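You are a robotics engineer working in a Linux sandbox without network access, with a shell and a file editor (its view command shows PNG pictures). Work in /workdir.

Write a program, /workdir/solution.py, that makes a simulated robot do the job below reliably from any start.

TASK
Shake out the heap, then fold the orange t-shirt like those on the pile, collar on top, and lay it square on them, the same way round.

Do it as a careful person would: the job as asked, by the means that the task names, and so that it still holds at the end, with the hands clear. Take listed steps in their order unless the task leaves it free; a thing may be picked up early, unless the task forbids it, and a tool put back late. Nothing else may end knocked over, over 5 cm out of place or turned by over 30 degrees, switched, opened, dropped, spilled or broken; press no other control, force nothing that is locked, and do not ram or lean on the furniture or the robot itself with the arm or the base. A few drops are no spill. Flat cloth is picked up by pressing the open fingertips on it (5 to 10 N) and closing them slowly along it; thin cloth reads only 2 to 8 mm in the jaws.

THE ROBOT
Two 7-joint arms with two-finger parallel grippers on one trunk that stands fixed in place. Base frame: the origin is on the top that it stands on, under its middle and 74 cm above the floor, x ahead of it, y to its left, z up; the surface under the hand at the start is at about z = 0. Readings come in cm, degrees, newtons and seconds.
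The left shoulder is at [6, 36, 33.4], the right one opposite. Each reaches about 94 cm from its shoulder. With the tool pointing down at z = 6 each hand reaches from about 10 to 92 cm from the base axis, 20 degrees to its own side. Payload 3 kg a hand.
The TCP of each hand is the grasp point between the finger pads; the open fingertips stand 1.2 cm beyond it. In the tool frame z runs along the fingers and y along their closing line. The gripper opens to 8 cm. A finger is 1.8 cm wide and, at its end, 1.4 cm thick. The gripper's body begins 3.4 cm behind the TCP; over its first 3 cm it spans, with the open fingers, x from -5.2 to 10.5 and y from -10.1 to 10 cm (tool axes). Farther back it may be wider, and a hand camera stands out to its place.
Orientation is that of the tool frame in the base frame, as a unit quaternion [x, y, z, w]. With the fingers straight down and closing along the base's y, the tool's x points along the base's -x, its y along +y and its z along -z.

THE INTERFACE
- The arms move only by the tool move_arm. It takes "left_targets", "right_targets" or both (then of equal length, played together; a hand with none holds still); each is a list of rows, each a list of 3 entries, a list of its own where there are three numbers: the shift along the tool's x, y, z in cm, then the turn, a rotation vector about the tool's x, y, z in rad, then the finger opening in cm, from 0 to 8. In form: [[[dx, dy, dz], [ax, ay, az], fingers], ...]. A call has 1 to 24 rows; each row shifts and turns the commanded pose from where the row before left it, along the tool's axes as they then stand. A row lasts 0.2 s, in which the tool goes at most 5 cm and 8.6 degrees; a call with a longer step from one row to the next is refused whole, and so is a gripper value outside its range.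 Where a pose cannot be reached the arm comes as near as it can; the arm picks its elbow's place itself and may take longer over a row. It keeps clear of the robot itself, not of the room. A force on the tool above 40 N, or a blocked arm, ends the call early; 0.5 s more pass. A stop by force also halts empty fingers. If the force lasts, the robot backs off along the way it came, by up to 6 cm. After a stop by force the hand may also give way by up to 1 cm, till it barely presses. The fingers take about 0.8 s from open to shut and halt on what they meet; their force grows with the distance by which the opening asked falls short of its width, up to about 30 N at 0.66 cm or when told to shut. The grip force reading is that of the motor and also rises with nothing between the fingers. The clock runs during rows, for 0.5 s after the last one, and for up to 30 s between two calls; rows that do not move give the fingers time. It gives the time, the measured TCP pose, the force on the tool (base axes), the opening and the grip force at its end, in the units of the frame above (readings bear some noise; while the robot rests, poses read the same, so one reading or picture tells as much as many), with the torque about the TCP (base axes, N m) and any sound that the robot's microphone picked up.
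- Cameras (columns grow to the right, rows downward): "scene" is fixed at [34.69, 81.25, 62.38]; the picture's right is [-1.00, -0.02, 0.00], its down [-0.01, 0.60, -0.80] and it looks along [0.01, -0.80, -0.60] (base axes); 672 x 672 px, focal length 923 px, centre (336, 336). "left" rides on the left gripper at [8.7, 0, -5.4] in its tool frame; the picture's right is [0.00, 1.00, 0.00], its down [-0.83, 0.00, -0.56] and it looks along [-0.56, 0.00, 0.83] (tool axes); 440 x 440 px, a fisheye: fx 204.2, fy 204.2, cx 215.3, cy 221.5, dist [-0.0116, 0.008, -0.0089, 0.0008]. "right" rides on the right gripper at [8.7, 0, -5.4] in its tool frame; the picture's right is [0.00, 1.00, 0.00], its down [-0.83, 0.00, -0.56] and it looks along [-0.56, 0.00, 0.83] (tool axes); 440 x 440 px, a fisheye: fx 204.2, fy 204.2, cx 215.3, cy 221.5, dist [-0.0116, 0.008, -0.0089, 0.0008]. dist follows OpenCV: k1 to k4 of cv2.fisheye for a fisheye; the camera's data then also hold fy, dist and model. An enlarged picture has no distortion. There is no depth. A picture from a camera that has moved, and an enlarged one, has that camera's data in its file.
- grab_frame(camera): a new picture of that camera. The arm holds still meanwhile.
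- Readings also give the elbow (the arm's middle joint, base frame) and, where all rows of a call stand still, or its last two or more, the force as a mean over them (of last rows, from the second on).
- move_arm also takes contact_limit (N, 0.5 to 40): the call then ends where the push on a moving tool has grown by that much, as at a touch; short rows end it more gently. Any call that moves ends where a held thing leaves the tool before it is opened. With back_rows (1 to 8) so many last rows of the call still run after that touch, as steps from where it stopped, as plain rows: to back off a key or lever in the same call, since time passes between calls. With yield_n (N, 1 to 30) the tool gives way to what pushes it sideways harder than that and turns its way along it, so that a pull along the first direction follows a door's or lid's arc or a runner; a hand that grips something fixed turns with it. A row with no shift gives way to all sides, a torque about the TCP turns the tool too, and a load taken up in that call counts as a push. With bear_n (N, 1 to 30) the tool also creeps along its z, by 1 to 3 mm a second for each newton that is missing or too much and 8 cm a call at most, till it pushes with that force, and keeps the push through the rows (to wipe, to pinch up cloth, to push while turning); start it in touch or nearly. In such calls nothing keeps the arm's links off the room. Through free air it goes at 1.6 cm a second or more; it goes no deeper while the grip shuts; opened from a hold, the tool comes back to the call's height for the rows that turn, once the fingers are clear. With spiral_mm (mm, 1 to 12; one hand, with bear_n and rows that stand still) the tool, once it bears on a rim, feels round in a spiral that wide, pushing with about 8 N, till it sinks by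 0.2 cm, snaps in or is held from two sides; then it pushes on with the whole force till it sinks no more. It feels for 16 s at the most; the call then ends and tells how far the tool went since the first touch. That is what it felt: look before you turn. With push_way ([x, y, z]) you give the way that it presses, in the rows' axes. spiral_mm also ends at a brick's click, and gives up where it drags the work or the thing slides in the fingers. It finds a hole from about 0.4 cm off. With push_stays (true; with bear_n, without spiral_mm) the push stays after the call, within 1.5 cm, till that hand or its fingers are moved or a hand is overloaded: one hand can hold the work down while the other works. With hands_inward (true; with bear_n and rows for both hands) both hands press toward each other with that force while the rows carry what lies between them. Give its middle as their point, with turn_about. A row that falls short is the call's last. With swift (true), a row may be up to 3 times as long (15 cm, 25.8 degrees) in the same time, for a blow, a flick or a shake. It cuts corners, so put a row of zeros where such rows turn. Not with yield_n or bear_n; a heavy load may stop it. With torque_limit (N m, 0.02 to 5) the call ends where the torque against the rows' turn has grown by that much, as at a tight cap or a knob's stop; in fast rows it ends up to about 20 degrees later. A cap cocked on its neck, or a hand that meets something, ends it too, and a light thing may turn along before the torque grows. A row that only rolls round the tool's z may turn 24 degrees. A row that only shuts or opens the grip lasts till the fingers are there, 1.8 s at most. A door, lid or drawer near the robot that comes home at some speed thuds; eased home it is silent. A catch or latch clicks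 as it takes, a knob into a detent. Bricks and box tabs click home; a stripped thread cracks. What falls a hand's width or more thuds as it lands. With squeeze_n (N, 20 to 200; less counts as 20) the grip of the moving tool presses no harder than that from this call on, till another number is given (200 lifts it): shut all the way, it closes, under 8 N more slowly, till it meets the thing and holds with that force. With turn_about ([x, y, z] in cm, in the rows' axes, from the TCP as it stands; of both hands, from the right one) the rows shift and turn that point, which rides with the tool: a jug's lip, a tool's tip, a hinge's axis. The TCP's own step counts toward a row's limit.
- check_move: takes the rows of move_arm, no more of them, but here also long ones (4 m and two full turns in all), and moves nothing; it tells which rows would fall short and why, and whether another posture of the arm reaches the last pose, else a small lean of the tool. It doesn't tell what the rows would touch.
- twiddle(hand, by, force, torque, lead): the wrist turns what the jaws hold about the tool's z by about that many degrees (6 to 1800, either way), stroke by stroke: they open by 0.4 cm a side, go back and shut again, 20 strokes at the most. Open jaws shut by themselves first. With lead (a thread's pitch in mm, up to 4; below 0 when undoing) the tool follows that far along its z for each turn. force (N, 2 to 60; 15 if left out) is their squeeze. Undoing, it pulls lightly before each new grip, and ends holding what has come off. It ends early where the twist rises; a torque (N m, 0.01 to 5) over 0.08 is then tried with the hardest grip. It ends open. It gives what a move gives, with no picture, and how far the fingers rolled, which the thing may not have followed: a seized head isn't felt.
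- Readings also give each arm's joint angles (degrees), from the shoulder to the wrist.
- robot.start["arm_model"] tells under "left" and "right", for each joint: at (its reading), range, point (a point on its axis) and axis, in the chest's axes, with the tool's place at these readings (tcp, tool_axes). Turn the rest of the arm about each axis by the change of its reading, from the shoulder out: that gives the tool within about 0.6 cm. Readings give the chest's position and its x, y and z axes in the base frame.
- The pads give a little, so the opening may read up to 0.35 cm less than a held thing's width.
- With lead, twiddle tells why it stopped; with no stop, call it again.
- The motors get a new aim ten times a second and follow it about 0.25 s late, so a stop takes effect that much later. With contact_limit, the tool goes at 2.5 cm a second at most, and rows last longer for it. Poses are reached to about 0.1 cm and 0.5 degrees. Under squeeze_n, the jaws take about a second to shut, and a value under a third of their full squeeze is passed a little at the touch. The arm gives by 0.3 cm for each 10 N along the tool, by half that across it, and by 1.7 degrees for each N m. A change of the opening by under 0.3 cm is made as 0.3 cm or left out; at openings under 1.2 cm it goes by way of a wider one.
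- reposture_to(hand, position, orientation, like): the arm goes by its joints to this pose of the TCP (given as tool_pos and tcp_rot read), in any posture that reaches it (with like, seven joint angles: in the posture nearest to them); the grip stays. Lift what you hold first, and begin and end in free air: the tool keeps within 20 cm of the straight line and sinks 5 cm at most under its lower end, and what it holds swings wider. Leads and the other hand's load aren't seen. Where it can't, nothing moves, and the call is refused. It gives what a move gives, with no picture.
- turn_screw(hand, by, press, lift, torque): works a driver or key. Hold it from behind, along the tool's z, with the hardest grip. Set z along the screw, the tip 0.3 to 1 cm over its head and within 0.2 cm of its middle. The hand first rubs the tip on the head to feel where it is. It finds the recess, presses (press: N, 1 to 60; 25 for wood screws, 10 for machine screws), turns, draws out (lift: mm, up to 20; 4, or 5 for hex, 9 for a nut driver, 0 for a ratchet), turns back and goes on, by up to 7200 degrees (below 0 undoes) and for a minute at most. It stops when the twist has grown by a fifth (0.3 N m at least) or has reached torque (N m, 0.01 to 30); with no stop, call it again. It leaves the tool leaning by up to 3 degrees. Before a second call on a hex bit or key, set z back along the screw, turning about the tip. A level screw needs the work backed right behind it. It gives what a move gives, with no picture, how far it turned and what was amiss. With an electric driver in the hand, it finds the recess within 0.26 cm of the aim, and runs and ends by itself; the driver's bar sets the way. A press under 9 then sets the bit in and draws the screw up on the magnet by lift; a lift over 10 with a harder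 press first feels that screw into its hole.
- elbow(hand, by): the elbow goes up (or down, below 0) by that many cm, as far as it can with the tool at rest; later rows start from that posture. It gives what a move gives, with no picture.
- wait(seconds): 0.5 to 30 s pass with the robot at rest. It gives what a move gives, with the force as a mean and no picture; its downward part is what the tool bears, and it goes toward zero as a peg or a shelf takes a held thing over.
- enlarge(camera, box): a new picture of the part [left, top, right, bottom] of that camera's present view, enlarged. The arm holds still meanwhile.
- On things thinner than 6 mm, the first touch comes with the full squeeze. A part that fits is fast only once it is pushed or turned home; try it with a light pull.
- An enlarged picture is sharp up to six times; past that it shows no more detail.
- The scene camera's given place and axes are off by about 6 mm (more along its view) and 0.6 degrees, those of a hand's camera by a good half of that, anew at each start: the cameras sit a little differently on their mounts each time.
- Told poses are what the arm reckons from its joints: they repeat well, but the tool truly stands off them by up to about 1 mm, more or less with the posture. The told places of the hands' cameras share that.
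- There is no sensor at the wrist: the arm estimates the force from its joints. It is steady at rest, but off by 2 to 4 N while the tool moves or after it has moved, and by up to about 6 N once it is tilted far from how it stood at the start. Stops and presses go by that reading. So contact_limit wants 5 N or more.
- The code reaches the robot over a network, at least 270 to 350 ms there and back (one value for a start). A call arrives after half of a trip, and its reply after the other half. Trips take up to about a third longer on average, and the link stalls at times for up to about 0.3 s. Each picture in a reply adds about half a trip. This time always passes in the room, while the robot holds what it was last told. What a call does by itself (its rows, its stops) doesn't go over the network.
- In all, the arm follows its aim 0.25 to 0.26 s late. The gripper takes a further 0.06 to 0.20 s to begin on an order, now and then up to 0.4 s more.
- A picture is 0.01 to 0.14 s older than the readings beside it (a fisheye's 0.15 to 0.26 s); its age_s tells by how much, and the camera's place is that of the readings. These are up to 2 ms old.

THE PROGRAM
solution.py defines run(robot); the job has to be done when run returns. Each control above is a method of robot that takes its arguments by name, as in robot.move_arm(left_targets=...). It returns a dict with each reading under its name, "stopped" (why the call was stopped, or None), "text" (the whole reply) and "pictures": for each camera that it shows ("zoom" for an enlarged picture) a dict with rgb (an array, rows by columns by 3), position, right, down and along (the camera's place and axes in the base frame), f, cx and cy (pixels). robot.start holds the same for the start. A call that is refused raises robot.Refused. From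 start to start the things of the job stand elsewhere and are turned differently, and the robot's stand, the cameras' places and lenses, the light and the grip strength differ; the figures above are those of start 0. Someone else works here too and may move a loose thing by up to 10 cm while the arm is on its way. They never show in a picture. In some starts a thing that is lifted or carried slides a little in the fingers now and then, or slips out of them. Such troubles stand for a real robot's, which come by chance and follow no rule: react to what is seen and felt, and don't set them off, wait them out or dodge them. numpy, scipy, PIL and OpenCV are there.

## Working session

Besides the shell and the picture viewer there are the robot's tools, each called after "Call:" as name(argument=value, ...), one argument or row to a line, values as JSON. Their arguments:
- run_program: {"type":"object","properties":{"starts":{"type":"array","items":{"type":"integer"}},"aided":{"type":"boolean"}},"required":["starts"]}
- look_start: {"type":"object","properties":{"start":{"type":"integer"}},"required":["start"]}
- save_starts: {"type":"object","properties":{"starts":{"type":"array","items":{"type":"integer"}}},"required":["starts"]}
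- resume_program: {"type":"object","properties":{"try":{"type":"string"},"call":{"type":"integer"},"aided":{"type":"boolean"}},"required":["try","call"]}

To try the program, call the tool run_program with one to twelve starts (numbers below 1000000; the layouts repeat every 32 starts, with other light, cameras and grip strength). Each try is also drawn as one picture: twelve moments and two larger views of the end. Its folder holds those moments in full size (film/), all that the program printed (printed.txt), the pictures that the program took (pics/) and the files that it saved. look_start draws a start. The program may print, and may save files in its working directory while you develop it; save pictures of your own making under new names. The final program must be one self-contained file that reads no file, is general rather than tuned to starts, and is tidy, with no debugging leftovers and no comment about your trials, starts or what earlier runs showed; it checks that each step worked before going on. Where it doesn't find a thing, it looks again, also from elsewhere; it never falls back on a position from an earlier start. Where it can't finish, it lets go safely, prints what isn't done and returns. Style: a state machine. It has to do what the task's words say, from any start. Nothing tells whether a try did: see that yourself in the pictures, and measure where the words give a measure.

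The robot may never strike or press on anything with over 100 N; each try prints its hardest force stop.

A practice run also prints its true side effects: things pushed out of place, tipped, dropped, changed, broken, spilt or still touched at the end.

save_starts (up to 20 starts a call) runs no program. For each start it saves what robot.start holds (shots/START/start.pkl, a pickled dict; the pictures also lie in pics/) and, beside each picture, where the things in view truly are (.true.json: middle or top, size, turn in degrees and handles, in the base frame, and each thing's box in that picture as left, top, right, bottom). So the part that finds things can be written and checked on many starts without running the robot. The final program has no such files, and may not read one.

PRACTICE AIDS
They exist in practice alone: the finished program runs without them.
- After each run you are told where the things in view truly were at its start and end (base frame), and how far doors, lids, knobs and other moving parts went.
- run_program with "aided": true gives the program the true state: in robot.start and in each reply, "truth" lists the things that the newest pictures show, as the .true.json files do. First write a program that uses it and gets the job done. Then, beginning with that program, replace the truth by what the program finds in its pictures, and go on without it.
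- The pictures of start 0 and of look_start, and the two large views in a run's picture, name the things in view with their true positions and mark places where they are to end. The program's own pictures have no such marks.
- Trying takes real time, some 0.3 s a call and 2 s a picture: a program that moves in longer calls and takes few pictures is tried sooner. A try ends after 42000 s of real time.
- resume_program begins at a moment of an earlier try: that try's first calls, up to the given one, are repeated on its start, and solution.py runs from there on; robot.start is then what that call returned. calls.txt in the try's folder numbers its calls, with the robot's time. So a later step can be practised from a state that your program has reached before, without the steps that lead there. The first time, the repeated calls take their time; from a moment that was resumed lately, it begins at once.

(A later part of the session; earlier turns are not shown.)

```bash
cd /workdir; sed -n 1,290p src/d_task.py
```

```text
# ---------------------------------------------------------------- the job

PRESS_HEIGHT = 2.3
EDGE_BITE = 1.0         # how far inside an edge the open jaws are centred
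EDGE_DRIFT = 1.6        # their shift while closing, which keeps the finger on the cloth still
PILE_RIM = 0.7          # the lower shirts stand out of the top one by this much
TIME_FOR_FRESH_STARTS = 650.0
TIME_LIMIT = 1000.0
SHORT_SLEEVE = 2.0      # a cuff that lies this much nearer the middle than a smooth one is drawn out
WIPE = 3.0


def closing_along(way):
    """The yaw at which the fingers close along this direction."""
    return bearing(way) - 90


def turns_of(yaws):
    """Every way round that the hands can be turned with their fingers closing along the same lines."""
    choices = [[wrapped(yaw, 180) + half_turn for half_turn in (-180, 0, 180)] for yaw in yaws.values()]
    return [dict(zip(yaws, choice)) for choice in product(*choices)]


def pair(x, y, z, span, yaws):
    """A step with the closed hands side by side, span apart."""
    return {h: Aim(vec(x, y + SIDE[h] * span / 2, z), yaws[h], 0.0) for h in HANDS}


def arc(starts, ends, count, rise=0.75):
    """Steps that swing held cloth over a fold line, from the start aims to the end aims."""
    steps = []
    for angle in np.pi * np.arange(1, count + 1) / count:
        step = {}
        for hand, end in ends.items():
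            chord = end.place - starts[hand].place
            place = starts[hand].place + chord * (1 - np.cos(angle)) / 2
            step[hand] = end.to(place + [0, 0, rise * np.linalg.norm(chord) / 2 * np.sin(angle)])
        steps.append(step)
    return steps


class Job:
    """The state machine: each state is a method that returns the next state's name.

    Every state that handles the shirt is followed by one that looks at the outcome and chooses the next.
    """
    LOOKING_STATES = ("survey", "inspect", "inspect_sides", "inspect_packet", "check")

    def __init__(self, robot):
        self.arms = Arms(robot)
        self.room = self.arms.room
        self.table_colours = {hand: PlanView(robot.start["pictures"][hand], 0, (22, 48, -10, 50)).table_colour
                              for hand in HANDS}
        self.start_picture = robot.start["pictures"]["right"]
        self.shirt_near = vec(38, 28)
        self.shirt = self.ends = self.hem = self.spread = self.packet = self.handle = self.side = self.flap = None
        self.history = []       # the steps carried out since the shirt was last hung up by one corner
        self.trail = []         # the way that the hands have come with the cloth
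        self.last_look = "survey"
        self.troubles = 0
        self.left_to_do = "the shirt is not shaken out, folded or laid on the pile"

    # ------------------------------------------------------------ looking

    def view(self, hand, picture, height, box=None):
        box = box or (2, self.room.wall - 0.5, self.room.right + 0.5, self.room.left - 0.5)
        return PlanView(picture, height, box, self.table_colours[hand])

    def lookout(self, over):
        return Aim(vec(np.clip(over[0] + 4, 34, self.room.wall - 13), over[1], 38), 0.0, 8.0, (10.0, 0.0))

    def out_of_the_way(self, hand, ys):
        """Where a hand waits while the other one works at these distances to the left."""
        y = SIDE[hand] * max(np.max(SIDE[hand] * np.asarray(ys)) + 29, 20)
        return self.lookout((32, np.clip(y, self.room.right + 14, self.room.left - 4)))

    def go_look(self, hand, over):
        """Takes one camera over a place, and the other hand out of its way."""
        y = np.clip(over[1], self.room.right + 16, self.room.left - 14)
        goal = {hand: self.lookout((over[0], y)), OTHER[hand]: self.out_of_the_way(OTHER[hand], y)}
        if any(np.linalg.norm(goal[h].place - self.arms.place(h)) > 3 or abs(self.arms.aims[h].yaw) > 5
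               for h in HANDS):
            self.travel(goal)

    def travel(self, goal):
        """Moves empty hands through the air; when their ways cross, one after the other."""
        self.arms.raise_elbows()
        here = self.arms.aims
        clear = {h: here[h].to(at(here[h].place, max(here[h].place[2], 13))) for h in HANDS}
        over = {h: aim.to(at(aim.place, max(aim.place[2], 13))) for h, aim in goal.items()}
        routes = [[clear, over]]
        routes += [[clear, {first: over[first]}, over] for first in HANDS]
        routes += [[clear, {first: over[first].to(over[first].place + [0, 14 * SIDE[first], 8])},
                    {OTHER[first]: over[OTHER[first]]}, over] for first in HANDS]
        least = self.room.effort([clear, over])
        efforts = []
        for route in routes:
            efforts.append(self.room.effort(self.arms.track(route, 8.0)[1:]))
            if efforts[-1] < least + 6:
                break
        self.arms.move(routes[int(np.argmin(efforts))])
        self.arms.raise_elbows()

    def orange_things(self, hand, picture, height):
        view = self.view(hand, picture, height)
        shapes = view.blobs(view.orange() | view.yellow(), 60)
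        return [shape for shape in shapes
                if shape.area > 220 or all(np.linalg.norm(shape.centre - pot) > 9 for pot in self.room.pots)]

    def find_shirt(self, height=0.6):
        """The shirt's outline, seen from straight above."""
        places = [self.shirt_near, vec(36, 30), vec(36, 0), vec(36, -32), vec(56, 10)]
        centred = False
        while places:
            over = places.pop(0)
            hand = "left" if over[1] > -12 else "right"
            self.go_look(hand, over)
            shapes = self.orange_things(hand, self.arms.picture(hand), height)
            if not shapes:
                continue
            self.shirt_near = shapes[0].centre
            if not centred and np.linalg.norm(self.lookout(self.shirt_near).place - self.arms.place(hand)) > 7:
                places.insert(0, self.shirt_near)
                centred = True
                continue
            rim = shapes[0].outline[::8]
            rim = rim + 2.5 * (rim - self.shirt_near) / np.linalg.norm(rim - self.shirt_near, axis=1)[:, None]
            picture = self.arms.picture(hand, np.c_[rim, np.full(len(rim), height)])
            self.shirt = (self.orange_things(hand, picture, height) or shapes)[0]
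            return self.shirt
        raise Trouble("the orange shirt is nowhere to be seen")

    def find_pile(self):
        """Measures the pile and notes the pots beside it."""
        known = [self.room.pile.centre] if self.room.pile else []
        for over in known + [vec(34, -32), vec(50, -40), vec(30, -15), vec(36, 20)]:
            hand = "right" if over[1] < 10 else "left"
            self.go_look(hand, over)
            picture = self.arms.picture(hand)
            pile = find_pile(self.view(hand, picture, PILE_HEIGHT - 0.2))
            if pile:
                self.room.pile = pile
                tops = self.view(hand, picture, POT_HEIGHT - 2)
                self.room.pots = [shape.centre for shape in tops.blobs(tops.orange(), 50)
                                  if shape.area < 220 and shape.centre[1] < pile.centre[1]]
                return pile
        raise Trouble("the pile is nowhere to be seen")

    def pile_edge(self, near=0.0, far=200.0):
        """How far to the left the pile reaches between these distances from the robot."""
        pile = self.room.pile
        side = np.array([pile.place(a * pile.length, b * pile.width)
                         for a in np.linspace(-0.52, 0.52, 15) for b in np.linspace(-0.5, 0.56, 9)])
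        return max(side[(side[:, 0] > near) & (side[:, 0] < far), 1], default=-60.0)

    def side_outline(self, side):
        """The outline as distances down from the collar and out to the left or right side."""
        down, aside = self.spread.local(self.shirt.outline)
        return down, SIDE[side] * aside

    def cuff(self, side):
        """The middle of that side's cuff, or whatever edge lies there, as distances down and out."""
        down, aside = self.side_outline(side)
        index = np.argmax(aside - 0.6 * (down - CUFF_DOWN - 0.5) ** 2)
        return down[index], aside[index]

    def fold_line(self, side):
        """How far from the middle a side is folded."""
        return self.room.pile.width / 2 - 0.1 - 0.3 * (side == "right")

    def overhang(self, side):
        """The point of a side that lies farthest out, if that is well beyond the fold line."""
        down, aside = self.side_outline(side)
        index = np.argmax(aside)
        if aside[index] > self.fold_line(side) + 2.0:
            return np.median(down[aside > aside[index] - 0.5]), aside[index]
        return None

    # ------------------------------------------------------------ handling

    def with_idle_hand(self, plan):
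        """A plan (a list of steps) completed by a waiting place for the hand that it doesn't use."""
        idle = {OTHER[h]: self.out_of_the_way(OTHER[h], [step[h].place[1] for step in plan])
                for h in plan[0] if OTHER[h] not in plan[0]}
        return [{**step, **idle} for step in plan]

    def easiest(self, plans, drawbacks=None):
        """The plan that strains the arms least; after trouble, the runners-up get their turn."""
        efforts = np.array([self.room.effort(self.with_idle_hand(plan)) for plan in plans])
        if not plans or efforts.min() >= IMPOSSIBLE:
            raise Trouble("the hands have no room to take the shirt there")
        efforts += [sum(abs(aim.yaw) for aim in plan[0].values()) / 200 for plan in plans]
        efforts += drawbacks or 0
        good = [index for index in np.argsort(efforts) if efforts[index] < efforts.min() + 15]
        return plans[good[self.troubles % len(good)]]

    def take(self, plan, **options):
        """Pinches the cloth at a plan's first step, and makes sure that every hand has some."""
        self.travel(self.with_idle_hand(plan)[0])
        gaps = self.arms.pinch(plan[0], **options)
        if min(gaps.values()) < 0.08:
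            raise Trouble("a pinch came up empty")
        self.trail = [{h: self.arms.aims[h].to(self.arms.place(h) + [0, 0, 1]) for h in plan[0]}]

    def carry(self, steps, **options):
        """Moves with the cloth held, and makes sure that it is still held."""
        hands = list(self.trail[0])
        self.trail += [{h: step[h] for h in hands} for step in steps]
        self.arms.move(steps, **options)
        if any(self.arms.gap(hand) < 0.05 for hand in hands):
            raise Trouble("the cloth slipped out of the fingers")

    def let_go(self, hands, opening=3.0, wipe=None):
        """Opens and lifts the hands; on the way they may wipe the pinched ridge flat."""
        held = {h: replace(self.arms.aims[h], lean=tuple(self.arms.lean(h))) for h in hands}
        wipe = wipe or dict.fromkeys(hands, vec(0, 0))
        self.trail = []
        self.arms.move([{**{h: aim.to(aim.place + at(share * wipe[h], rise), gap=opening) for h, aim in held.items()},
                         "rows": rows} for share, rise, rows in ((0, 0.2, 3), (1, 0.5, 2), (1, 5, 2))]
                       + [{h: aim.to(aim.place + [0, 2 * SIDE[h], 10], gap=opening) for h, aim in held.items()}])

    def shake(self):
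        held = {hand: self.arms.aims[hand] for hand in self.trail[0]}
        jerks = [{h: aim.to(aim.place - [0, 0, dip]) for h, aim in held.items()} for dip in (9, 9, 0, 0) * 2]
        self.arms.move(jerks, speed=12.0, keep_lean=True, swift=True)

    def start_afresh(self, handle):
        """Has the shirt hung up again by the corner near this place."""
        self.handle = handle
        self.left_to_do = "the shirt is not folded or laid on the pile"
        return "hang"

    # ------------------------------------------------------------ states: shaking out

    def survey(self):
        """Finds the walls, the table's edge and the pile."""
        self.arms.move([{h: aim.to(at(aim.place, 38)) for h, aim in self.arms.aims.items()}], keep_lean=True)
        x, y, _ = self.start_picture["position"]
        self.room.wall = table_end(self.view("right", self.start_picture, 0, (x - 5, 110, y - 15, y + 15)),
                                   0, 1) or self.room.wall
        self.go_look("right", (32, -30))
        left, right = (self.arms.picture(hand) for hand in HANDS)
        self.room.wall = table_end(self.view("right", right, 0, (25, 110, -22, 8)), 0, 1) or self.room.wall
        self.room.left = table_end(self.view("left", left, 0, (16, 45, 20, 100)), 1, 1) or self.room.left
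        self.room.right = -100.0
        beyond_pile = self.find_pile().corners()[:, 1].min() - 3
        self.room.right = table_end(self.view("right", right, 0, (14, 45, -100, beyond_pile)), 1, -1) or -60.0
        shapes = self.orange_things("left", left, 3.0)
        if shapes:
            self.shirt_near = shapes[0].centre
        return "inspect"

    def inspect(self):
        """Looks how the shirt lies, and chooses what brings it nearer to lying open."""
        shirt = self.find_shirt()
        if not self.history:
            return "hang"
        self.hem = next((hem for hem in find_hems(shirt) if hem.error < 5.0), None)
        if self.hem:
            return "fold_across"
        self.ends = far_ends(shirt) if self.history[-1] == "hang" else next_ends(shirt)
        if np.linalg.norm(self.ends[0] - self.ends[1]) > 30 and self.history.count("shake_open") < 4:
            return "shake_open"
        return self.start_afresh(far_ends(shirt)[0])

    def hang(self):
        """Lifts the shirt by one corner, shakes it, and draws it out along the table."""
        x, end = min(38.0, self.room.wall - 14), max(-18.0, self.pile_edge(24, 48) + 6)
        corners = flaps(self.shirt)
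        if self.handle is not None:
            corners.sort(key=lambda flap: np.linalg.norm(flap[0] - self.handle))
        plans, drawbacks = [], []
        for rank, (corner, along, inward) in enumerate(corners[:3]):
            grip = corner + 2.3 * along + 1.3 * inward
            height = PRESS_HEIGHT + PILE_HEIGHT * self.room.pile.covers(grip)
            above = np.maximum(grip + 8 * unit(self.shirt.centre - corner), [32, -100])
            turn = wrapped(90 - bearing(self.shirt.centre - corner))
            for hand, share in product(HANDS, (1, 0)):
                for yaws in turns_of({hand: closing_along(along)}):
                    first, last = yaws[hand], yaws[hand] + share * turn
                    plans.append([{hand: Aim(at(grip, height), first, 3.0, tuple(-15 * inward), exact=True)},
                                  {hand: Aim(at(grip, 22), first, 0.0)}, {hand: Aim(at(above, 55), last, 0.0)},
                                  {hand: Aim(vec(x, end + 36, 57), last, 0.0)}, {hand: Aim(vec(x, end, 3), last, 0.0)}])
                    drawbacks.append(30 * rank + 6 * (1 - share))
        plan = self.easiest(plans, drawbacks)
        hanging, drawn_out = plan[-2:]
        self.take(plan)
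        self.history, self.handle = [], None
        self.carry(plan[1:-1])
```

```bash
cd /workdir; sed -n 290,540p src/d_task.py
```

```text
        self.carry(plan[1:-1])
        self.shake()
        self.carry([{h: aim.to(aim.place + [0, 2, -12]) for h, aim in hanging.items()},
                    {h: aim.to(aim.place + [0, 2, 6]) for h, aim in drawn_out.items()}, drawn_out])
        self.let_go(drawn_out)
        self.shirt_near = vec(x, end + 22)
        return "inspect"

    def shake_open(self):
        """Holds the shirt up by two ends, shakes it open, and lays it down away from the robot."""
        ends = dict(zip(HANDS, self.ends))
        inward = {h: self.shirt.inward(ends[h]) for h in HANDS}
        grips = {h: ends[h] + 2.4 * inward[h] for h in HANDS}
        span = min(np.linalg.norm(grips["left"] - grips["right"]) + 0.5, SLEEVE_SPAN - 3)
        turns = {h: wrapped(-SIDE[h] * 90 - bearing(inward[h])) for h in HANDS}
        y = max(0.0, self.pile_edge() + 19)
        far = min(60.0, self.room.wall - 11)

        def plan_for(yaws, share, near):
            after = {h: yaws[h] + share * turns[h] for h in HANDS}
            lay = [(max(near + 5, 32), 50), (near, 35), (far, max(near + 33 - far, 7)), (far, 7)]
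            return ([{h: Aim(at(grips[h], PRESS_HEIGHT), yaws[h], 4.0, exact=True) for h in HANDS}]
                    + [pair(x, y, z, span, after) for x, z in lay])

        choices = list(product(turns_of({h: bearing(inward[h]) for h in HANDS}), (1, 0.4), (0, 3, 6)))
        plan = self.easiest([plan_for(yaws, share, np.clip(far - 24, 18, 31) + more) for yaws, share, more in choices],
                            [20 * (1 - share) + 3 * more for _, share, more in choices])
        self.take(plan)
        self.carry([{h: aim.to(at(aim.place, 20), gap=0.0) for h, aim in plan[0].items()}, plan[1]])
        self.shake()
        self.carry(plan[2:])
        self.let_go(HANDS)
        self.shirt_near = vec((plan[2]["left"].place[0] + far) / 2 + 2, y)
        return "inspect"

    # ------------------------------------------------------------ states: folding

    def fold_across(self):
        """Shakes the shirt by the hem's corners, spreads it back up with the collar toward the robot,
        and brings the hem back up to the shoulders."""
        up, across = self.hem.up, leftward(left_of(self.hem.up))
        inward = {h: unit(up - SIDE[h] * across) for h in HANDS}
        grips = {}
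        for hand in HANDS:
            ideal = self.hem.middle + SIDE[hand] * self.hem.width / 2 * across
            corner = self.shirt.outline[np.argmin(np.linalg.norm(self.shirt.outline - ideal, axis=1))]
            grips[hand] = corner + 1.3 * inward[hand]
        span = np.linalg.norm(grips["left"] - grips["right"]) - EDGE_DRIFT
        turn = wrapped(90 - bearing(across))
        hang, length = SHIRT_LENGTH - 2.5, self.room.pile.length + 1.3
        radius = hang - 2.7 - length

        def plan_for(yaws, top):
            after = {h: yaws[h] + turn for h in HANDS}
            y = max(0.0, self.pile_edge() + 19, self.pile_edge(top + 8, top + 22) + 26)
            far = min(top + hang, self.room.wall - 8.5)
            lay = [(32, 54), (top, hang + 4.5), (top + 4, hang - 3.5), (top + 20, hang - 19.5),
                   (far, top + hang - far + 2.6)]
            back = [(top + hang - radius * (1 - cos), 3.2 + 0.75 * radius * sin)
                    for cos, sin in map(heading, np.linspace(20, 180, 9))]
            return ([{h: Aim(at(grips[h], PRESS_HEIGHT), yaws[h], 3.5, exact=True) for h in HANDS}]
                    + [pair(x, y, z, span, after) for x, z in lay + [(x, z) for x, z in back if x < far - 0.5]])

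        nearest = np.interp(self.room.wall, [50, 55, 65, 70], [12, 15, 17, 21])
        choices = list(product(turns_of({h: closing_along(inward[h]) for h in HANDS}), (0, 1.5, 3, 5)))
        plan = self.easiest([plan_for(yaws, nearest + more) for yaws, more in choices], [5 * more for _, more in choices])
        self.take(plan, drift={h: EDGE_DRIFT * inward[h] for h in HANDS})
        self.carry([{h: self.arms.aims[h].to(at(self.arms.place(h)[:2] + 6 * up, 22), gap=0.0) for h in HANDS}, plan[1]])
        self.shake()
        self.carry([plan[2], {**plan[2], "rows": 3}], speed=3.5)
        self.carry(plan[3:6], speed=3.8)
        self.carry(plan[6:], speed=3.5)
        self.let_go(HANDS)
        self.spread = Spread(np.mean([plan[2][h].place[:2] for h in HANDS], 0) + [2.5, 0], vec(1, 0), length)
        self.shirt_near = self.spread.place(length / 2, 0)
        self.left_to_do = "the shirt is not folded or laid on the pile"
        return "inspect_sides"

    def inspect_sides(self):
        """Looks at the shirt folded across, and chooses whether to smooth its sleeves or which side to fold."""
        since_laid = list(takewhile(lambda step: step != "fold_across", self.history[::-1]))
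        folds = {side: since_laid.count(f"fold_side {side}") for side in HANDS}
        shirt = self.find_shirt(0.7 + 0.2 * sum(map(bool, folds.values())))
        self.spread = spread = fit_spread(shirt, self.spread, {
            side: self.fold_line(side) if folds[side] else SHIRT_HALF_WIDTH for side in HANDS})
        shoulder = spread.place(4, -SHIRT_HALF_WIDTH)
        if not any(folds.values()):
            cuffs = {side: self.cuff(side) for side in HANDS}
            if spread.misfit > 2.0 or abs(spread.length - self.room.pile.length - PILE_RIM) > 3.0:
                self.ends = [spread.place(cuffs[side][0], SIDE[side] * cuffs[side][1]) for side in HANDS]
                return "shake_open" if self.history.count("shake_open") < 4 else self.start_afresh(shoulder)
            if min(aside for _, aside in cuffs.values()) < CUFF_ASIDE - SHORT_SLEEVE and not since_laid + [1] * self.troubles:
                return "draw_sleeves"
        if self.troubles > 3:
            return self.start_afresh(shoulder)
        for self.side in HANDS:
            self.flap = self.overhang(self.side) if folds[self.side] else self.cuff(self.side)
            if self.flap and folds[self.side] < 3:
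                return "fold_side"
        return "inspect_packet"

    def edge_plans(self, moves, height):
        """Plans for hands that each take a point of a side's edge to a new distance from the middle."""
        spread = self.spread
        return [[{h: Aim(at(spread.place(down, SIDE[side] * (aside - EDGE_BITE)), PRESS_HEIGHT), yaws[h], 3.5, exact=True)
                  for h, (side, down, aside, _) in moves.items()},
                 {h: Aim(at(spread.place(down, SIDE[side] * goal), height), yaws[h], 0.0)
                  for h, (side, down, _, goal) in moves.items()}]
                for yaws in turns_of(dict.fromkeys(moves, bearing(spread.down)))]

    def draw_sleeves(self):
        """Takes both cuffs, and draws them apart until the cloth between them is taut."""
        cuffs = {side: self.cuff(side) for side in HANDS}
        plan = self.easiest(self.edge_plans({h: (h, down, aside, max(aside, CUFF_ASIDE + 0.5) - EDGE_BITE - EDGE_DRIFT)
                                             for h, (down, aside) in cuffs.items()}, 2.6))
        self.take(plan, drift={h: -EDGE_DRIFT * SIDE[h] * left_of(self.spread.down) for h in HANDS})
        self.carry([{h: self.arms.aims[h].to(at(self.arms.place(h), 2.6), gap=0.0) for h in HANDS}], keep_lean=True)
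        with suppress(Trouble):
            self.arms.move(plan[1:], speed=0.45, keep_lean=True, contact_limit=6)
        self.let_go(HANDS)
        return "inspect_sides"

    def fold_side(self):
        """Folds what lies beyond one side's fold line onto the back."""
        (down, aside), line = self.flap, self.fold_line(self.side)
        inward = -SIDE[self.side] * left_of(self.spread.down)
        move = self.side, down, aside, min(2 * line - (aside - EDGE_BITE - EDGE_DRIFT), line - 3)
        height = 3.0 if self.side == "left" else 3.6
        plan = self.easiest([plan for hand in HANDS for plan in self.edge_plans({hand: move}, height)])
        self.take(plan, drift=dict.fromkeys(plan[0], EDGE_DRIFT * inward))
        self.carry(arc(self.arms.aims, plan[1], 9))
        self.let_go(plan[0], wipe=dict.fromkeys(plan[0], WIPE * inward))
        return "inspect_sides"

    # ------------------------------------------------------------ states: laying it on the pile

    def inspect_packet(self):
        """Measures the pile once more, and the folded shirt lying face down."""
        pile = self.find_pile()
        shirt = self.find_shirt(1.3)
        self.packet = packet = box_around(shirt, -self.spread.down)
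        self.left_to_do = "the shirt is not laid on the pile"
        if (abs(packet.length - pile.length - PILE_RIM) < 3 and abs(packet.width - pile.width) < 3.5
                and packet.excess(shirt.outline) < 3 and self.troubles <= 3):
            return "stack"
        return self.start_afresh(packet.place(packet.length / 2, packet.width / 2))

    def stack(self):
        """Lifts the folded shirt by its fold, and lays it on the pile collar first, which turns its front up."""
        packet, pile = self.packet, self.room.pile
        floor = PILE_HEIGHT * pile.covers(packet.centre)
        span, hang, splay = 13.4, packet.length - 0.5, 20
        fold, across = packet.place(1.2 - packet.length / 2, 0), leftward(left_of(packet.forward))
        turn = wrapped(bearing(pile.forward) - bearing(packet.forward), 180)

        def over_pile(ahead, z, yaws):
            places = {h: pile.place(ahead - pile.length / 2, SIDE[h] * span / 2) for h in HANDS}
            reach = np.linalg.norm(places["left"] - self.room.shoulders["left"][:2])
            cramped = max(places["left"][0] - self.room.wall + 8, places["right"][0] - self.room.wall + 8,
                          1.3 * (reach - 88), 0)
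            return {h: Aim(at(places[h] - cramped * pile.forward, PILE_HEIGHT + z), yaws[h] + turn, 0.0,
                           tuple(splay * SIDE[h] * left_of(pile.forward))) for h in HANDS}

        def plan_for(yaws, early):
            grips = {h: Aim(at(fold + SIDE[h] * span / 2 * across, floor + PRESS_HEIGHT + 0.2), yaws[h], 6.0,
                            tuple(splay * SIDE[h] * across - (5 if floor else 15) * packet.forward), exact=True)
                     for h in HANDS}
            lift = [{h: aim.to(at(aim.place[:2] + back * packet.forward, z), gap=0.0) for h, aim in grips.items()}
                    for back, z in ((4, floor + 10), (8, floor + 19), (3, PILE_HEIGHT + hang + 3))]
            lay = [(hang + 3.5, hang + 4), (hang + 3.0, hang + 1), (hang - 1, hang - 2.5), (hang - 9, hang - 10.5),
                   (6.0 + early, 5.5 + early), (3.3 + early, 3.2 + early)]
            return [grips] + lift + [over_pile(ahead, z, yaws) for ahead, z in lay]

        choices = list(product(turns_of(dict.fromkeys(HANDS, closing_along(packet.forward))), (0, 1.3, 2.6, 4)))
        plan = self.easiest([plan_for(*choice) for choice in choices], [5 * early for _, early in choices])
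        self.take(plan, drift=dict.fromkeys(HANDS, 2.6 * packet.forward), force=9.0)
        self.carry(plan[1:5], speed=4.0)
        self.carry(plan[5:], speed=3.0)
        self.let_go(HANDS, 3.5)
        self.shirt_near = pile.centre
        return "check"

    def check(self):
        """Compares the laid shirt with the pile under it."""
        pile = self.room.pile
        shirt = self.find_shirt(PILE_HEIGHT + 1.8)
        self.packet = laid = box_around(shirt, pile.forward)
        sizes = vec(laid.length - pile.length, laid.width - pile.width) - PILE_RIM
        edges = np.abs(pile.local(laid.centre)) + np.abs(sizes) / 2
        askew = abs(wrapped(bearing(laid.forward) - bearing(pile.forward)))
        neat = shows_print(shirt) and np.abs(sizes).max() < 2.5 and laid.excess(shirt.outline) < 1.5
        if neat and edges.max() < 2.3 and askew < 8:
            self.left_to_do = None
            return "done"
        self.left_to_do = "the shirt does not lie neat and square on the pile"
        if neat and self.history.count("stack") < 3:
            return "stack"
        if self.arms.readings["time_s"] > TIME_FOR_FRESH_STARTS:
            return "done"
        return self.start_afresh(laid.place(laid.length / 2, -laid.width / 2))

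    # ------------------------------------------------------------ states: trouble

    def recover(self):
        """Takes whatever is still held back the way it came, lets go, and has the shirt looked at again."""
        trail, self.trail = self.trail, []
        if trail and any(self.arms.gap(hand) > 0.05 for hand in trail[0]):
            reached = np.argmin([sum(np.linalg.norm(aim.place - self.arms.place(h)) for h, aim in step.items())
                                 for step in trail])
            self.arms.move(trail[max(reached - 1, 0)::-1])
        busy = [hand for hand in HANDS if self.arms.gap(hand) < 2.5 or self.arms.place(hand)[2] < 10]
        if busy:
            self.arms.move([{h: self.arms.aims[h].to(self.arms.place(h) + [0, 0, 1]) for h in busy}], keep_lean=True)
            self.let_go(busy)
        return self.last_look

    def give_up(self):
        """Opens the hands where they are and lifts them clear."""
        for hand in HANDS:
            with suppress(Trouble):
                self.let_go([hand])
        return "done"

    def run(self, state="survey"):
        while state != "done":
            if state in self.LOOKING_STATES:
                self.last_look = state
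                if self.troubles > 12 or (self.arms.readings["time_s"] > TIME_LIMIT and state != "check"):
                    state = "give_up"
            try:
                following = getattr(self, state)()
                if state not in self.LOOKING_STATES and state != "recover":
                    self.history.append(f"{state} {self.side}" if state == "fold_side" else state)
                    self.troubles = 0
            except Trouble as trouble:
                print(f"{state}: {trouble}")
                self.troubles += 1
                following = "recover" if self.troubles <= 14 else "give_up"
            state = following
        print(f"Not done: {self.left_to_do}." if self.left_to_do else "The shirt lies folded on the pile.")


def run(robot):
    Job(robot).run()
```

```bash
cd /workdir; sed -n 225,480p src_v2/d_task.py
```

```text
                        for rise, rows in ((0.2, 3), (0.5, 2), (5, 2))]
                       + [{h: aim.to(aim.place + [0, 2 * SIDE[h], 10], gap=opening) for h, aim in held.items()}])

    def shake(self):
        held = {hand: self.arms.aims[hand] for hand in self.trail[0]}
        jerks = [{h: aim.to(aim.place - [0, 0, dip]) for h, aim in held.items()} for dip in (9, 9, 0, 0) * 2]
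        self.arms.move(jerks, speed=12.0, keep_lean=True, swift=True)

    def start_afresh(self, handle):
        """Has the shirt hung up again by the corner near this place."""
        self.handle = handle
        self.left_to_do = "the shirt is not folded or laid on the pile"
        return "hang"

    # ------------------------------------------------------------ states: shaking out

    def survey(self):
        """Finds the walls, the table's edge and the pile."""
        x, y, _ = self.start_picture["position"]
        self.room.wall = table_end(self.view("right", self.start_picture, 0, (x - 5, 110, y - 15, y + 15)),
                                   0, 1) or self.room.wall
        self.go_look("right", (32, -30))
        left, right = (self.arms.picture(hand) for hand in HANDS)
        self.room.wall = table_end(self.view("right", right, 0, (25, 110, -22, 8)), 0, 1) or self.room.wall
        self.room.left = table_end(self.view("left", left, 0, (16, 45, 20, 100)), 1, 1) or self.room.left
        self.room.right = -100.0
        beyond_pile = self.find_pile().corners()[:, 1].min() - 3
        self.room.right = table_end(self.view("right", right, 0, (14, 45, -100, beyond_pile)), 1, -1) or -60.0
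        shapes = self.orange_things("left", left, 3.0)
        if shapes:
            self.shirt_near = shapes[0].centre
        return "inspect"

    def inspect(self):
        """Looks how the shirt lies, and chooses what brings it nearer to lying flat with its back up."""
        shirt = self.find_shirt()
        if not self.history:
            return "hang"
        self.hem = next((hem for hem in find_hems(shirt) if hem.error < 5.0), None)
        if self.hem and self.hem.up[0] > -0.7:
            return "turn_over"
        guess = Spread(self.hem.middle, -self.hem.up) if self.hem else Spread(shirt.centre, vec(1, 0))
        self.spread = spread = fit_spread(shirt, guess, dict.fromkeys(HANDS, SHIRT_HALF_WIDTH))
        if self.hem or (self.history[-1] == "turn_over" and spread.misfit < 2.0):
            if shows_print(shirt):
                return self.start_afresh(spread.place(CUFF_DOWN, CUFF_ASIDE))
            sleeves_show = min(self.cuff(side)[1] for side in HANDS) > SHIRT_HALF_WIDTH + 0.8
            lays = self.history.count("turn_over")
            if spread.misfit < 1.3 + 0.2 * lays and abs(bearing(spread.down)) < 12 and (sleeves_show or lays > 2):
                return "inspect_sides"
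            if lays <= 3:
                self.hem = self.hem or Hem(spread.place(spread.length, 0), -spread.down, 2 * SHIRT_HALF_WIDTH, 0.0)
                return "turn_over"
        self.ends = far_ends(shirt) if self.history[-1] == "hang" else next_ends(shirt)
        if np.linalg.norm(self.ends[0] - self.ends[1]) > 30 and self.history.count("shake_open") < 4:
            return "shake_open"
        return self.start_afresh(far_ends(shirt)[0])

    def hang(self):
        """Lifts the shirt by one corner, shakes it, and draws it out along the table."""
        x, end = min(38.0, self.room.wall - 14), max(-18.0, self.pile_edge(24, 48) + 6)
        corners = flaps(self.shirt)
        if self.handle is not None:
            corners.sort(key=lambda flap: np.linalg.norm(flap[0] - self.handle))
        plans, drawbacks = [], []
        for rank, (corner, along, inward) in enumerate(corners[:3]):
            grip = corner + 2.3 * along + 1.3 * inward
            height = PRESS_HEIGHT + PILE_HEIGHT * self.room.pile.covers(grip)
            above = np.maximum(grip + 8 * unit(self.shirt.centre - corner), [32, -100])
            turn = wrapped(90 - bearing(self.shirt.centre - corner))
            for hand, share in product(HANDS, (1, 0)):
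                for yaws in turns_of({hand: closing_along(along)}):
                    first, last = yaws[hand], yaws[hand] + share * turn
                    plans.append([{hand: Aim(at(grip, height), first, 3.0, tuple(-15 * inward), exact=True)},
                                  {hand: Aim(at(grip, 22), first, 0.0)}, {hand: Aim(at(above, 55), last, 0.0)},
                                  {hand: Aim(vec(x, end + 36, 57), last, 0.0)}, {hand: Aim(vec(x, end, 3), last, 0.0)}])
                    drawbacks.append(30 * rank + 6 * (1 - share))
        plan = self.easiest(plans, drawbacks)
        hanging, drawn_out = plan[-2:]
        self.take(plan)
        self.history, self.handle = [], None
        self.carry(plan[1:-1])
        self.shake()
        self.carry([{h: aim.to(aim.place + [0, 2, -12]) for h, aim in hanging.items()},
                    {h: aim.to(aim.place + [0, 2, 6]) for h, aim in drawn_out.items()}, drawn_out])
        self.let_go(drawn_out)
        self.shirt_near = vec(x, end + 22)
        return "inspect"

    def shake_open(self):
        """Holds the shirt up by two ends, shakes it open, and lays it down away from the robot."""
        ends = dict(zip(HANDS, self.ends))
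        inward = {h: self.shirt.inward(ends[h]) for h in HANDS}
        grips = {h: ends[h] + 2.4 * inward[h] for h in HANDS}
        span = min(np.linalg.norm(grips["left"] - grips["right"]) + 0.5, 2 * CUFF_ASIDE - 2)
        turns = {h: wrapped(-SIDE[h] * 90 - bearing(inward[h])) for h in HANDS}
        y = max(0.0, self.pile_edge() + 19)
        far = min(60.0, self.room.wall - 11)

        def plan_for(yaws, near):
            after = {h: yaws[h] + turns[h] for h in HANDS}
            lay = [(max(near + 5, 32), 50), (near, 35), (far, max(near + 33 - far, 7)), (far, 7)]
            return ([{h: Aim(at(grips[h], PRESS_HEIGHT), yaws[h], 4.0, exact=True) for h in HANDS}]
                    + [pair(x, y, z, span, after) for x, z in lay])

        choices = list(product(turns_of({h: bearing(inward[h]) for h in HANDS}), (0, 3, 6)))
        plan = self.easiest([plan_for(yaws, np.clip(far - 24, 18, 31) + more) for yaws, more in choices],
                            [3 * more for _, more in choices])
        self.take(plan)
        self.carry([{h: aim.to(at(aim.place, 20), gap=0.0) for h, aim in plan[0].items()}, plan[1]])
        self.shake()
        self.carry(plan[2:])
        self.let_go(HANDS)
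        self.shirt_near = vec((plan[2]["left"].place[0] + far) / 2 + 2, y)
        return "inspect"

    def turn_over(self):
        """Holds the shirt up by the hem's corners, and lays it back up with the collar toward the robot."""
        up, across = self.hem.up, leftward(left_of(self.hem.up))
        skew = heading(HEM_SKEW)
        inward = {h: skew[1] * up - SIDE[h] * skew[0] * across for h in HANDS}
        grips = {}
        for hand in HANDS:
            ideal = self.hem.middle + SIDE[hand] * self.hem.width / 2 * across
            corner = self.shirt.outline[np.argmin(np.linalg.norm(self.shirt.outline - ideal, axis=1))]
            grips[hand] = corner + 1.3 * inward[hand] + 1.2 * (HEM_SKEW < 20) * up
        span = np.linalg.norm(grips["left"] - grips["right"]) - 2 * EDGE_DRIFT * skew[0] + 0.6
        turn = wrapped(90 - bearing(across))
        hang = SHIRT_LENGTH - 2.5
        limit = self.room.wall - 8.5

        def plan_for(yaws, top):
            after = {h: yaws[h] + turn for h in HANDS}
            y = max(0.0, self.pile_edge() + 19, self.pile_edge(top + 8, top + 22) + 26)
            spare = max(top + hang - limit, 0)
            lay = [(32, 54), (top, hang + 4.5), (top + 4, hang - 3.5), (top + 20, hang - 19.5)]
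            lay += [(top + hang - spare, spare + 2.6), (top + hang - spare - max(spare - 5, 0), 2.6)]
            return ([{h: Aim(at(grips[h], PRESS_HEIGHT), yaws[h], 3.5, exact=True) for h in HANDS}]
                    + [pair(x, y, z, span, after) for x, z in lay])

        choices = list(product(turns_of({h: closing_along(inward[h]) for h in HANDS}), (0, 2, 4, 6)))
        plan = self.easiest([plan_for(yaws, np.clip(limit - hang, 11, 20) + more) for yaws, more in choices],
                            [5 * more for _, more in choices])
        self.take(plan, drift={h: EDGE_DRIFT * inward[h] for h in HANDS})
        self.carry([{h: self.arms.aims[h].to(at(self.arms.place(h)[:2] + 6 * up, 22)) for h in HANDS}, plan[1]])
        if SHAKE_BY_HEM:
            self.shake()
        self.carry([plan[2], {**plan[2], "rows": 3}], speed=3.5)
        self.carry(plan[3:], speed=3.8)
        self.let_go(HANDS)
        self.shirt_near = np.mean([plan[k][h].place[:2] for k in (2, -1) for h in HANDS], 0)
        self.left_to_do = "the shirt is not folded or laid on the pile"
        return "inspect"

    # ------------------------------------------------------------ states: folding

    def inspect_sides(self):
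        """Looks at the shirt lying back up, and chooses the next sleeve to smooth or the next fold to make."""
        since_laid = list(takewhile(lambda step: step not in ("hang", "shake_open", "turn_over"), self.history[::-1]))
        folds = {side: since_laid.count(f"fold_side {side}") for side in HANDS}
        shirt = self.find_shirt(0.6 + 0.15 * sum(map(bool, folds.values())))
        self.spread = spread = fit_spread(shirt, self.spread, {
            side: self.fold_line(side, ARMPIT_DOWN) + 0.2 if folds[side] else SHIRT_HALF_WIDTH for side in HANDS})
        shoulder = spread.place(4, -SHIRT_HALF_WIDTH)
        if spread.length < 31 or abs(bearing(spread.down)) > 20 or self.troubles > 3:
            return self.start_afresh(shoulder)
        if not any(folds.values()):
            for self.side in HANDS:
                if self.cuff(self.side)[1] < CUFF_ASIDE - 2.2 and f"pull_sleeve {self.side}" not in since_laid:
                    return "pull_sleeve"
        for self.side in HANDS:
            if self.overhangs(self.side):
                return "fold_side" if folds[self.side] < 4 else self.start_afresh(shoulder)
        return "fold_hem" if spread.misfit < 2.0 else self.start_afresh(shoulder)

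    def edge_plans(self, hands, moves):
        """Plans for taking points of the chosen side's edge to new distances from the middle."""
        side, spread = SIDE[self.side], self.spread
        yaw = closing_along(left_of(spread.down))
        return [[{h: Aim(at(spread.place(down, side * (aside - EDGE_BITE)), PRESS_HEIGHT), yaws[h], 3.5, exact=True)
                  for h, (down, aside, _) in zip(hands, moves)},
                 {h: Aim(at(spread.place(down, side * goal), 2.5), yaws[h], 0.0)
                  for h, (down, _, goal) in zip(hands, moves)}]
                for yaws in turns_of(dict.fromkeys(hands, yaw))]

    def move_edge(self, moves, rise):
        """Moves one or two points of the chosen side's edge; with two, the second is the nearer one to the hem."""
        crews = [(OTHER[self.side], self.side)] if len(moves) == 2 else [(hand,) for hand in HANDS]
        plan = self.easiest([plan for hands in crews for plan in self.edge_plans(hands, moves)])
        self.take(plan, drift=dict.fromkeys(plan[0], -EDGE_DRIFT * SIDE[self.side] * left_of(self.spread.down)))
        self.carry(arc(self.arms.aims, plan[1], 8, rise))
        self.let_go(plan[0])
        self.shirt_near = self.spread.place(self.spread.length / 2, 0)
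        return "inspect_sides"

    def pull_sleeve(self):
        """Draws a sleeve that is tucked in out to its place."""
        down, aside = self.cuff(self.side)
        return self.move_edge([(down, aside, CUFF_ASIDE + 1.0 - EDGE_BITE - EDGE_DRIFT)], 0.9)

    def fold_side(self):
        """Folds whatever lies beyond one side's fold line onto the back."""
        moves = []
        for down, aside in self.overhangs(self.side).values():
            line, held = self.fold_line(self.side, down), aside - EDGE_BITE - EDGE_DRIFT
            moves.append((down, aside, min(2 * line - held, line - 3)))
        return self.move_edge(moves, 0.75)

    def fold_hem(self):
        """Takes the strip by its two folded edges near the hem, and folds the lower half up over the back."""
        spread = self.spread
        down, aside = spread.local(self.shirt.outline)
        outward = {h: SIDE[h] * left_of(spread.down) for h in HANDS}

        def plan_for(yaws, grip_down):
            edges = {h: np.max(SIDE[h] * aside[np.abs(down - grip_down) < 1.0]) for h in HANDS}
            end_down = 2 * self.room.pile.length + 6.4 - grip_down
            end_aside = min(sum(edges.values()), self.room.pile.width) / 2 - 1.9
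            return [{h: Aim(at(spread.place(grip_down, SIDE[h] * (edges[h] - 0.9)), 2.7), yaws[h], 3.5,
                            tuple(10 * outward[h]), exact=True) for h in HANDS},
                    {h: Aim(at(spread.place(end_down, SIDE[h] * end_aside), 4.2), yaws[h], 0.0,
                            tuple(10 * outward[h] + 15 * spread.down)) for h in HANDS}]

        lowest = min(spread.length - 2.8, self.room.wall - 8 - spread.top[0])
        choices = [(yaws, less) for skew, less in product((-42, 42), (0, 1.5, 3))
                   for yaws in turns_of(dict.fromkeys(HANDS, bearing(spread.down) + skew))]
        plan = self.easiest([plan_for(yaws, lowest - less) for yaws, less in choices],
                            [3 * less for _, less in choices])
        closing = heading(plan[0]["left"].yaw + 90)
        self.take(plan, drift={h: -EDGE_DRIFT * closing * np.sign(closing @ outward[h]) for h in HANDS})
        self.carry(arc(self.arms.aims, plan[1], 14), speed=4.0)
        self.let_go(HANDS, 2.5)
        self.shirt_near = spread.place(self.room.pile.length / 2, 0)
        self.left_to_do = "the shirt is folded but not laid on the pile"
        return "inspect_packet"

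    # ------------------------------------------------------------ states: laying it on the pile

    def inspect_packet(self):
        """Measures the pile once more, and the folded shirt lying face down."""
        pile = self.find_pile()
        shirt = self.find_shirt(1.3)
        self.packet = packet = box_around(shirt, -self.spread.down)
        if packet.length > 31:
            return "inspect_sides"
        if (abs(packet.length - pile.length - PILE_RIM) < 3 and abs(packet.width - pile.width) < 3.5
                and packet.excess(shirt.outline) < 3 and self.troubles <= 3):
            return "stack"
        return self.start_afresh(packet.place(packet.length / 2, packet.width / 2))

    def stack(self):
        """Lifts the folded shirt by its fold, and lays it on the pile collar first, which turns its front up."""
        packet, pile = self.packet, self.room.pile
        floor = PILE_HEIGHT * pile.covers(packet.centre)
        span, hang = 13.4, packet.length - 0.5
        across = leftward(left_of(packet.forward))
```

```bash
cd /workdir; sed -n 1,225p src_v2/d_task.py | sed -n 1,12p; grep -n "def cuff" -A45 src_v2/d_task.py; grep -n "def fit_spread" -B18 -A32 src_v2/b_vision.py; sed -n 478,525p src_v2/d_task.py
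```

```text
# ---------------------------------------------------------------- the job

PRESS_HEIGHT = 2.3
EDGE_BITE = 1.0         # how far inside an edge the open jaws are centred
EDGE_DRIFT = 1.6        # their shift while closing, which keeps the finger on the cloth still
PILE_RIM = 0.7          # the lower shirts stand out of the top one by this much
TIME_FOR_FRESH_STARTS = 650.0
TIME_LIMIT = 1000.0
HEM_SKEW = 45.0
SHAKE_BY_HEM = True

161:    def cuff(self, side):
162-        """The outermost point of that side's sleeve, as distances down and out."""
163-        down, aside = self.side_outline(side)
164-        index = np.argmax(aside - 0.12 * (down - 14) ** 2)
165-        return down[index], aside[index]
166-
167-    def fold_line(self, side, down):
168-        """How far from the middle a side is folded. The lower half is narrower, to stay hidden."""
169-        narrowing = np.interp(down, [CUFF_DOWN, SHIRT_LENGTH], [0.1, 0.9]) + 0.3 * (side == "right")
170-        return self.room.pile.width / 2 - narrowing
171-
172-    def overhangs(self, side):
173-        """The outermost points of the sleeve's part and the hem's part, where these lie beyond the fold line."""
174-        down, aside = self.side_outline(side)
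175-        beyond = aside - self.fold_line(side, down)
176-        lowest = min(self.spread.length - 2.2, self.room.wall - 7 - self.spread.top[0])
177-        parts = {"sleeve": (down < ARMPIT_DOWN, beyond - 0.12 * (down - 14) ** 2),
178-                 "hem": ((down >= ARMPIT_DOWN + 3) & (down <= lowest), beyond + 0.25 * down)}
179-        marks = {}
180-        for name, (part, score) in parts.items():
181-            part = part & (beyond > 2.2)
182-            if part.any():
183-                index = np.flatnonzero(part)[score[part].argmax()]
184-                marks[name] = down[index], aside[index]
185-        return marks
186-
187-    # ------------------------------------------------------------ handling
188-
189-    def with_idle_hand(self, plan):
190-        """A plan (a list of steps) completed by a waiting place for the hand that it doesn't use."""
191-        idle = {OTHER[h]: self.out_of_the_way(OTHER[h], [step[h].place[1] for step in plan])
192-                for h in plan[0] if OTHER[h] not in plan[0]}
193-        return [{**step, **idle} for step in plan]
194-
195-    def easiest(self, plans, drawbacks=None):
196-        """The plan that strains the arms least; after trouble, the runners-up get their turn."""
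197-        efforts = np.array([self.room.effort(self.with_idle_hand(plan)) for plan in plans])
198-        if not plans or efforts.min() >= IMPOSSIBLE:
199-            raise Trouble("the hands have no room to take the shirt there")
200-        efforts += [sum(abs(aim.yaw) for aim in plan[0].values()) / 200 for plan in plans]
201-        efforts += drawbacks or 0
202-        good = [index for index in np.argsort(efforts) if efforts[index] < efforts.min() + 15]
203-        return plans[good[self.troubles % len(good)]]
204-
205-    def take(self, plan, **options):
206-        """Pinches the cloth at a plan's first step, and makes sure that every hand has some."""
226-    return sorted(hems, key=lambda hem: hem.error)
227-
228-
229-@dataclass
230-class Spread:
231-    """The shirt lying straight: the middle between its collar's points, and the way to its hem."""
232-    top: np.ndarray
233-    down: np.ndarray
234-    length: float = SHIRT_LENGTH
235-    misfit: float = 0.0
236-
237-    def place(self, down, aside):
238-        return self.top + np.multiply.outer(down, self.down) + np.multiply.outer(aside, left_of(self.down))
239-
240-    def local(self, places):
241-        return ((np.asarray(places) - self.top) @ np.stack([self.down, left_of(self.down)], 1)).T
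242-
243-
244:def fit_spread(shape, guess, half_widths):
245-    """Fits the neckline, the shoulders and the two sides, given how far each side is from the middle."""
246-    left, right = half_widths["left"], half_widths["right"]
247-    aside = np.arange(-min(right - 1.5, 9), min(left - 1.5, 9) + 0.1, 0.5)
248-    neckline = np.interp(np.abs(aside), [0, 3, 5, 6, 13.5], [0.8, 0.55, 0.0, 0.7, 4.3])
249-
250-    def ends(spread):
251-        down, across = spread.local(shape.outline)
252-        down = down[np.abs(across) <= max(5.5, np.abs(across).min())]
253-        return down.min(), np.median(down[down >= down.mean()])
254-
255-    def spread(values):
256-        return Spread(values[:2], heading(values[2]))
257-
258-    first, last = ends(guess)
259-    body = np.linspace(ARMPIT_DOWN, max(last - first - 4, 24), 14)
260-    marks = np.r_[neckline, body, body], np.r_[aside, 0 * body + left, 0 * body - right]
261-
262-    def misses(values):
263-        return np.abs(shape.depth(spread(values).place(*marks)))
264-
265-    values = best_pose(lambda values: np.log1p((misses(values) / 0.8) ** 2).sum(),
266-                       [*guess.place(first, 0), bearing(guess.down)])
267-    found = spread(values)
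268-    return replace(found, length=float(ends(found)[1]), misfit=float(np.percentile(misses(values), 92)))
269-
270-
271-def shows_print(shape):
272-    return np.sum(shape.view.yellow() & ndimage.binary_erosion(shape.mask, iterations=4)) > 1.5 * PlanView.SCALE ** 2
273-
274-
275-def far_ends(shape):
276-    """The two points of the outline that lie farthest apart, the left one first."""
        floor = PILE_HEIGHT * pile.covers(packet.centre)
        span, hang = 13.4, packet.length - 0.5
        across = leftward(left_of(packet.forward))
        turn = wrapped(bearing(pile.forward) - bearing(packet.forward), 180)

        def over_pile(ahead, z, yaws):
            places = {h: pile.place(ahead - pile.length / 2, SIDE[h] * span / 2) for h in HANDS}
            reach = np.linalg.norm(places["left"] - self.room.shoulders["left"][:2])
            cramped = max(places["left"][0] - self.room.wall + 8, places["right"][0] - self.room.wall + 8,
                          1.3 * (reach - 88), 0)
            return {h: Aim(at(places[h] - cramped * pile.forward, PILE_HEIGHT + z), yaws[h] + turn, 0.0,
                           tuple(8 * SIDE[h] * left_of(pile.forward))) for h in HANDS}

        def plan_for(yaws, early):
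            fold = packet.place(1.2 - packet.length / 2, 0)
            grips = {h: Aim(at(fold + SIDE[h] * span / 2 * across, floor + 3.0), yaws[h], 6.0,
                            tuple(8 * SIDE[h] * across - (5 if floor else 10) * packet.forward), exact=True)
                     for h in HANDS}
            lay = [(hang + 3.5, hang + 4), (hang + 3.0, hang + 1), (hang - 1, hang - 2.5), (hang - 9, hang - 10.5),
                   (6.0 + early, 5.5 + early), (3.3 + early, 3.2 + early)]
            return [grips] + [over_pile(ahead, z, yaws) for ahead, z in lay]

        choices = list(product(turns_of(dict.fromkeys(HANDS, closing_along(packet.forward))), (0, 1.3, 2.6, 4)))
        plan = self.easiest([plan_for(*choice) for choice in choices], [5 * early for _, early in choices])
        self.take(plan, drift=dict.fromkeys(HANDS, 2.6 * packet.forward), force=9.5)
        self.carry([{h: aim.to(at(aim.place[:2] + back * packet.forward, z), gap=0.0, lean=tuple(8 * SIDE[h] * across))
                     for h, aim in plan[0].items()}
                    for back, z in ((4, floor + 10), (9, floor + 19), (6, PILE_HEIGHT + hang + 3))] + [plan[1]], speed=4.0)
        self.carry(plan[2:], speed=3.0)
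        self.let_go(HANDS, 3.5)
        self.shirt_near = pile.centre
        return "check"

    def check(self):
        """Compares the laid shirt with the pile under it."""
        pile = self.room.pile
        shirt = self.find_shirt(PILE_HEIGHT + 1.8)
        self.packet = laid = box_around(shirt, pile.forward)
        sizes = vec(laid.length - pile.length, laid.width - pile.width) - PILE_RIM
        edges = np.abs(pile.local(laid.centre)) + np.abs(sizes) / 2
        askew = abs(wrapped(bearing(laid.forward) - bearing(pile.forward)))
        neat = shows_print(shirt) and np.abs(sizes).max() < 2.5 and laid.excess(shirt.outline) < 1.5
        if neat and edges.max() < 2.3 and askew < 8:
            self.left_to_do = None
            return "done"
        self.left_to_do = "the shirt does not lie neat and square on the pile"
        if neat and self.history.count("stack") < 3:
            return "stack"
```

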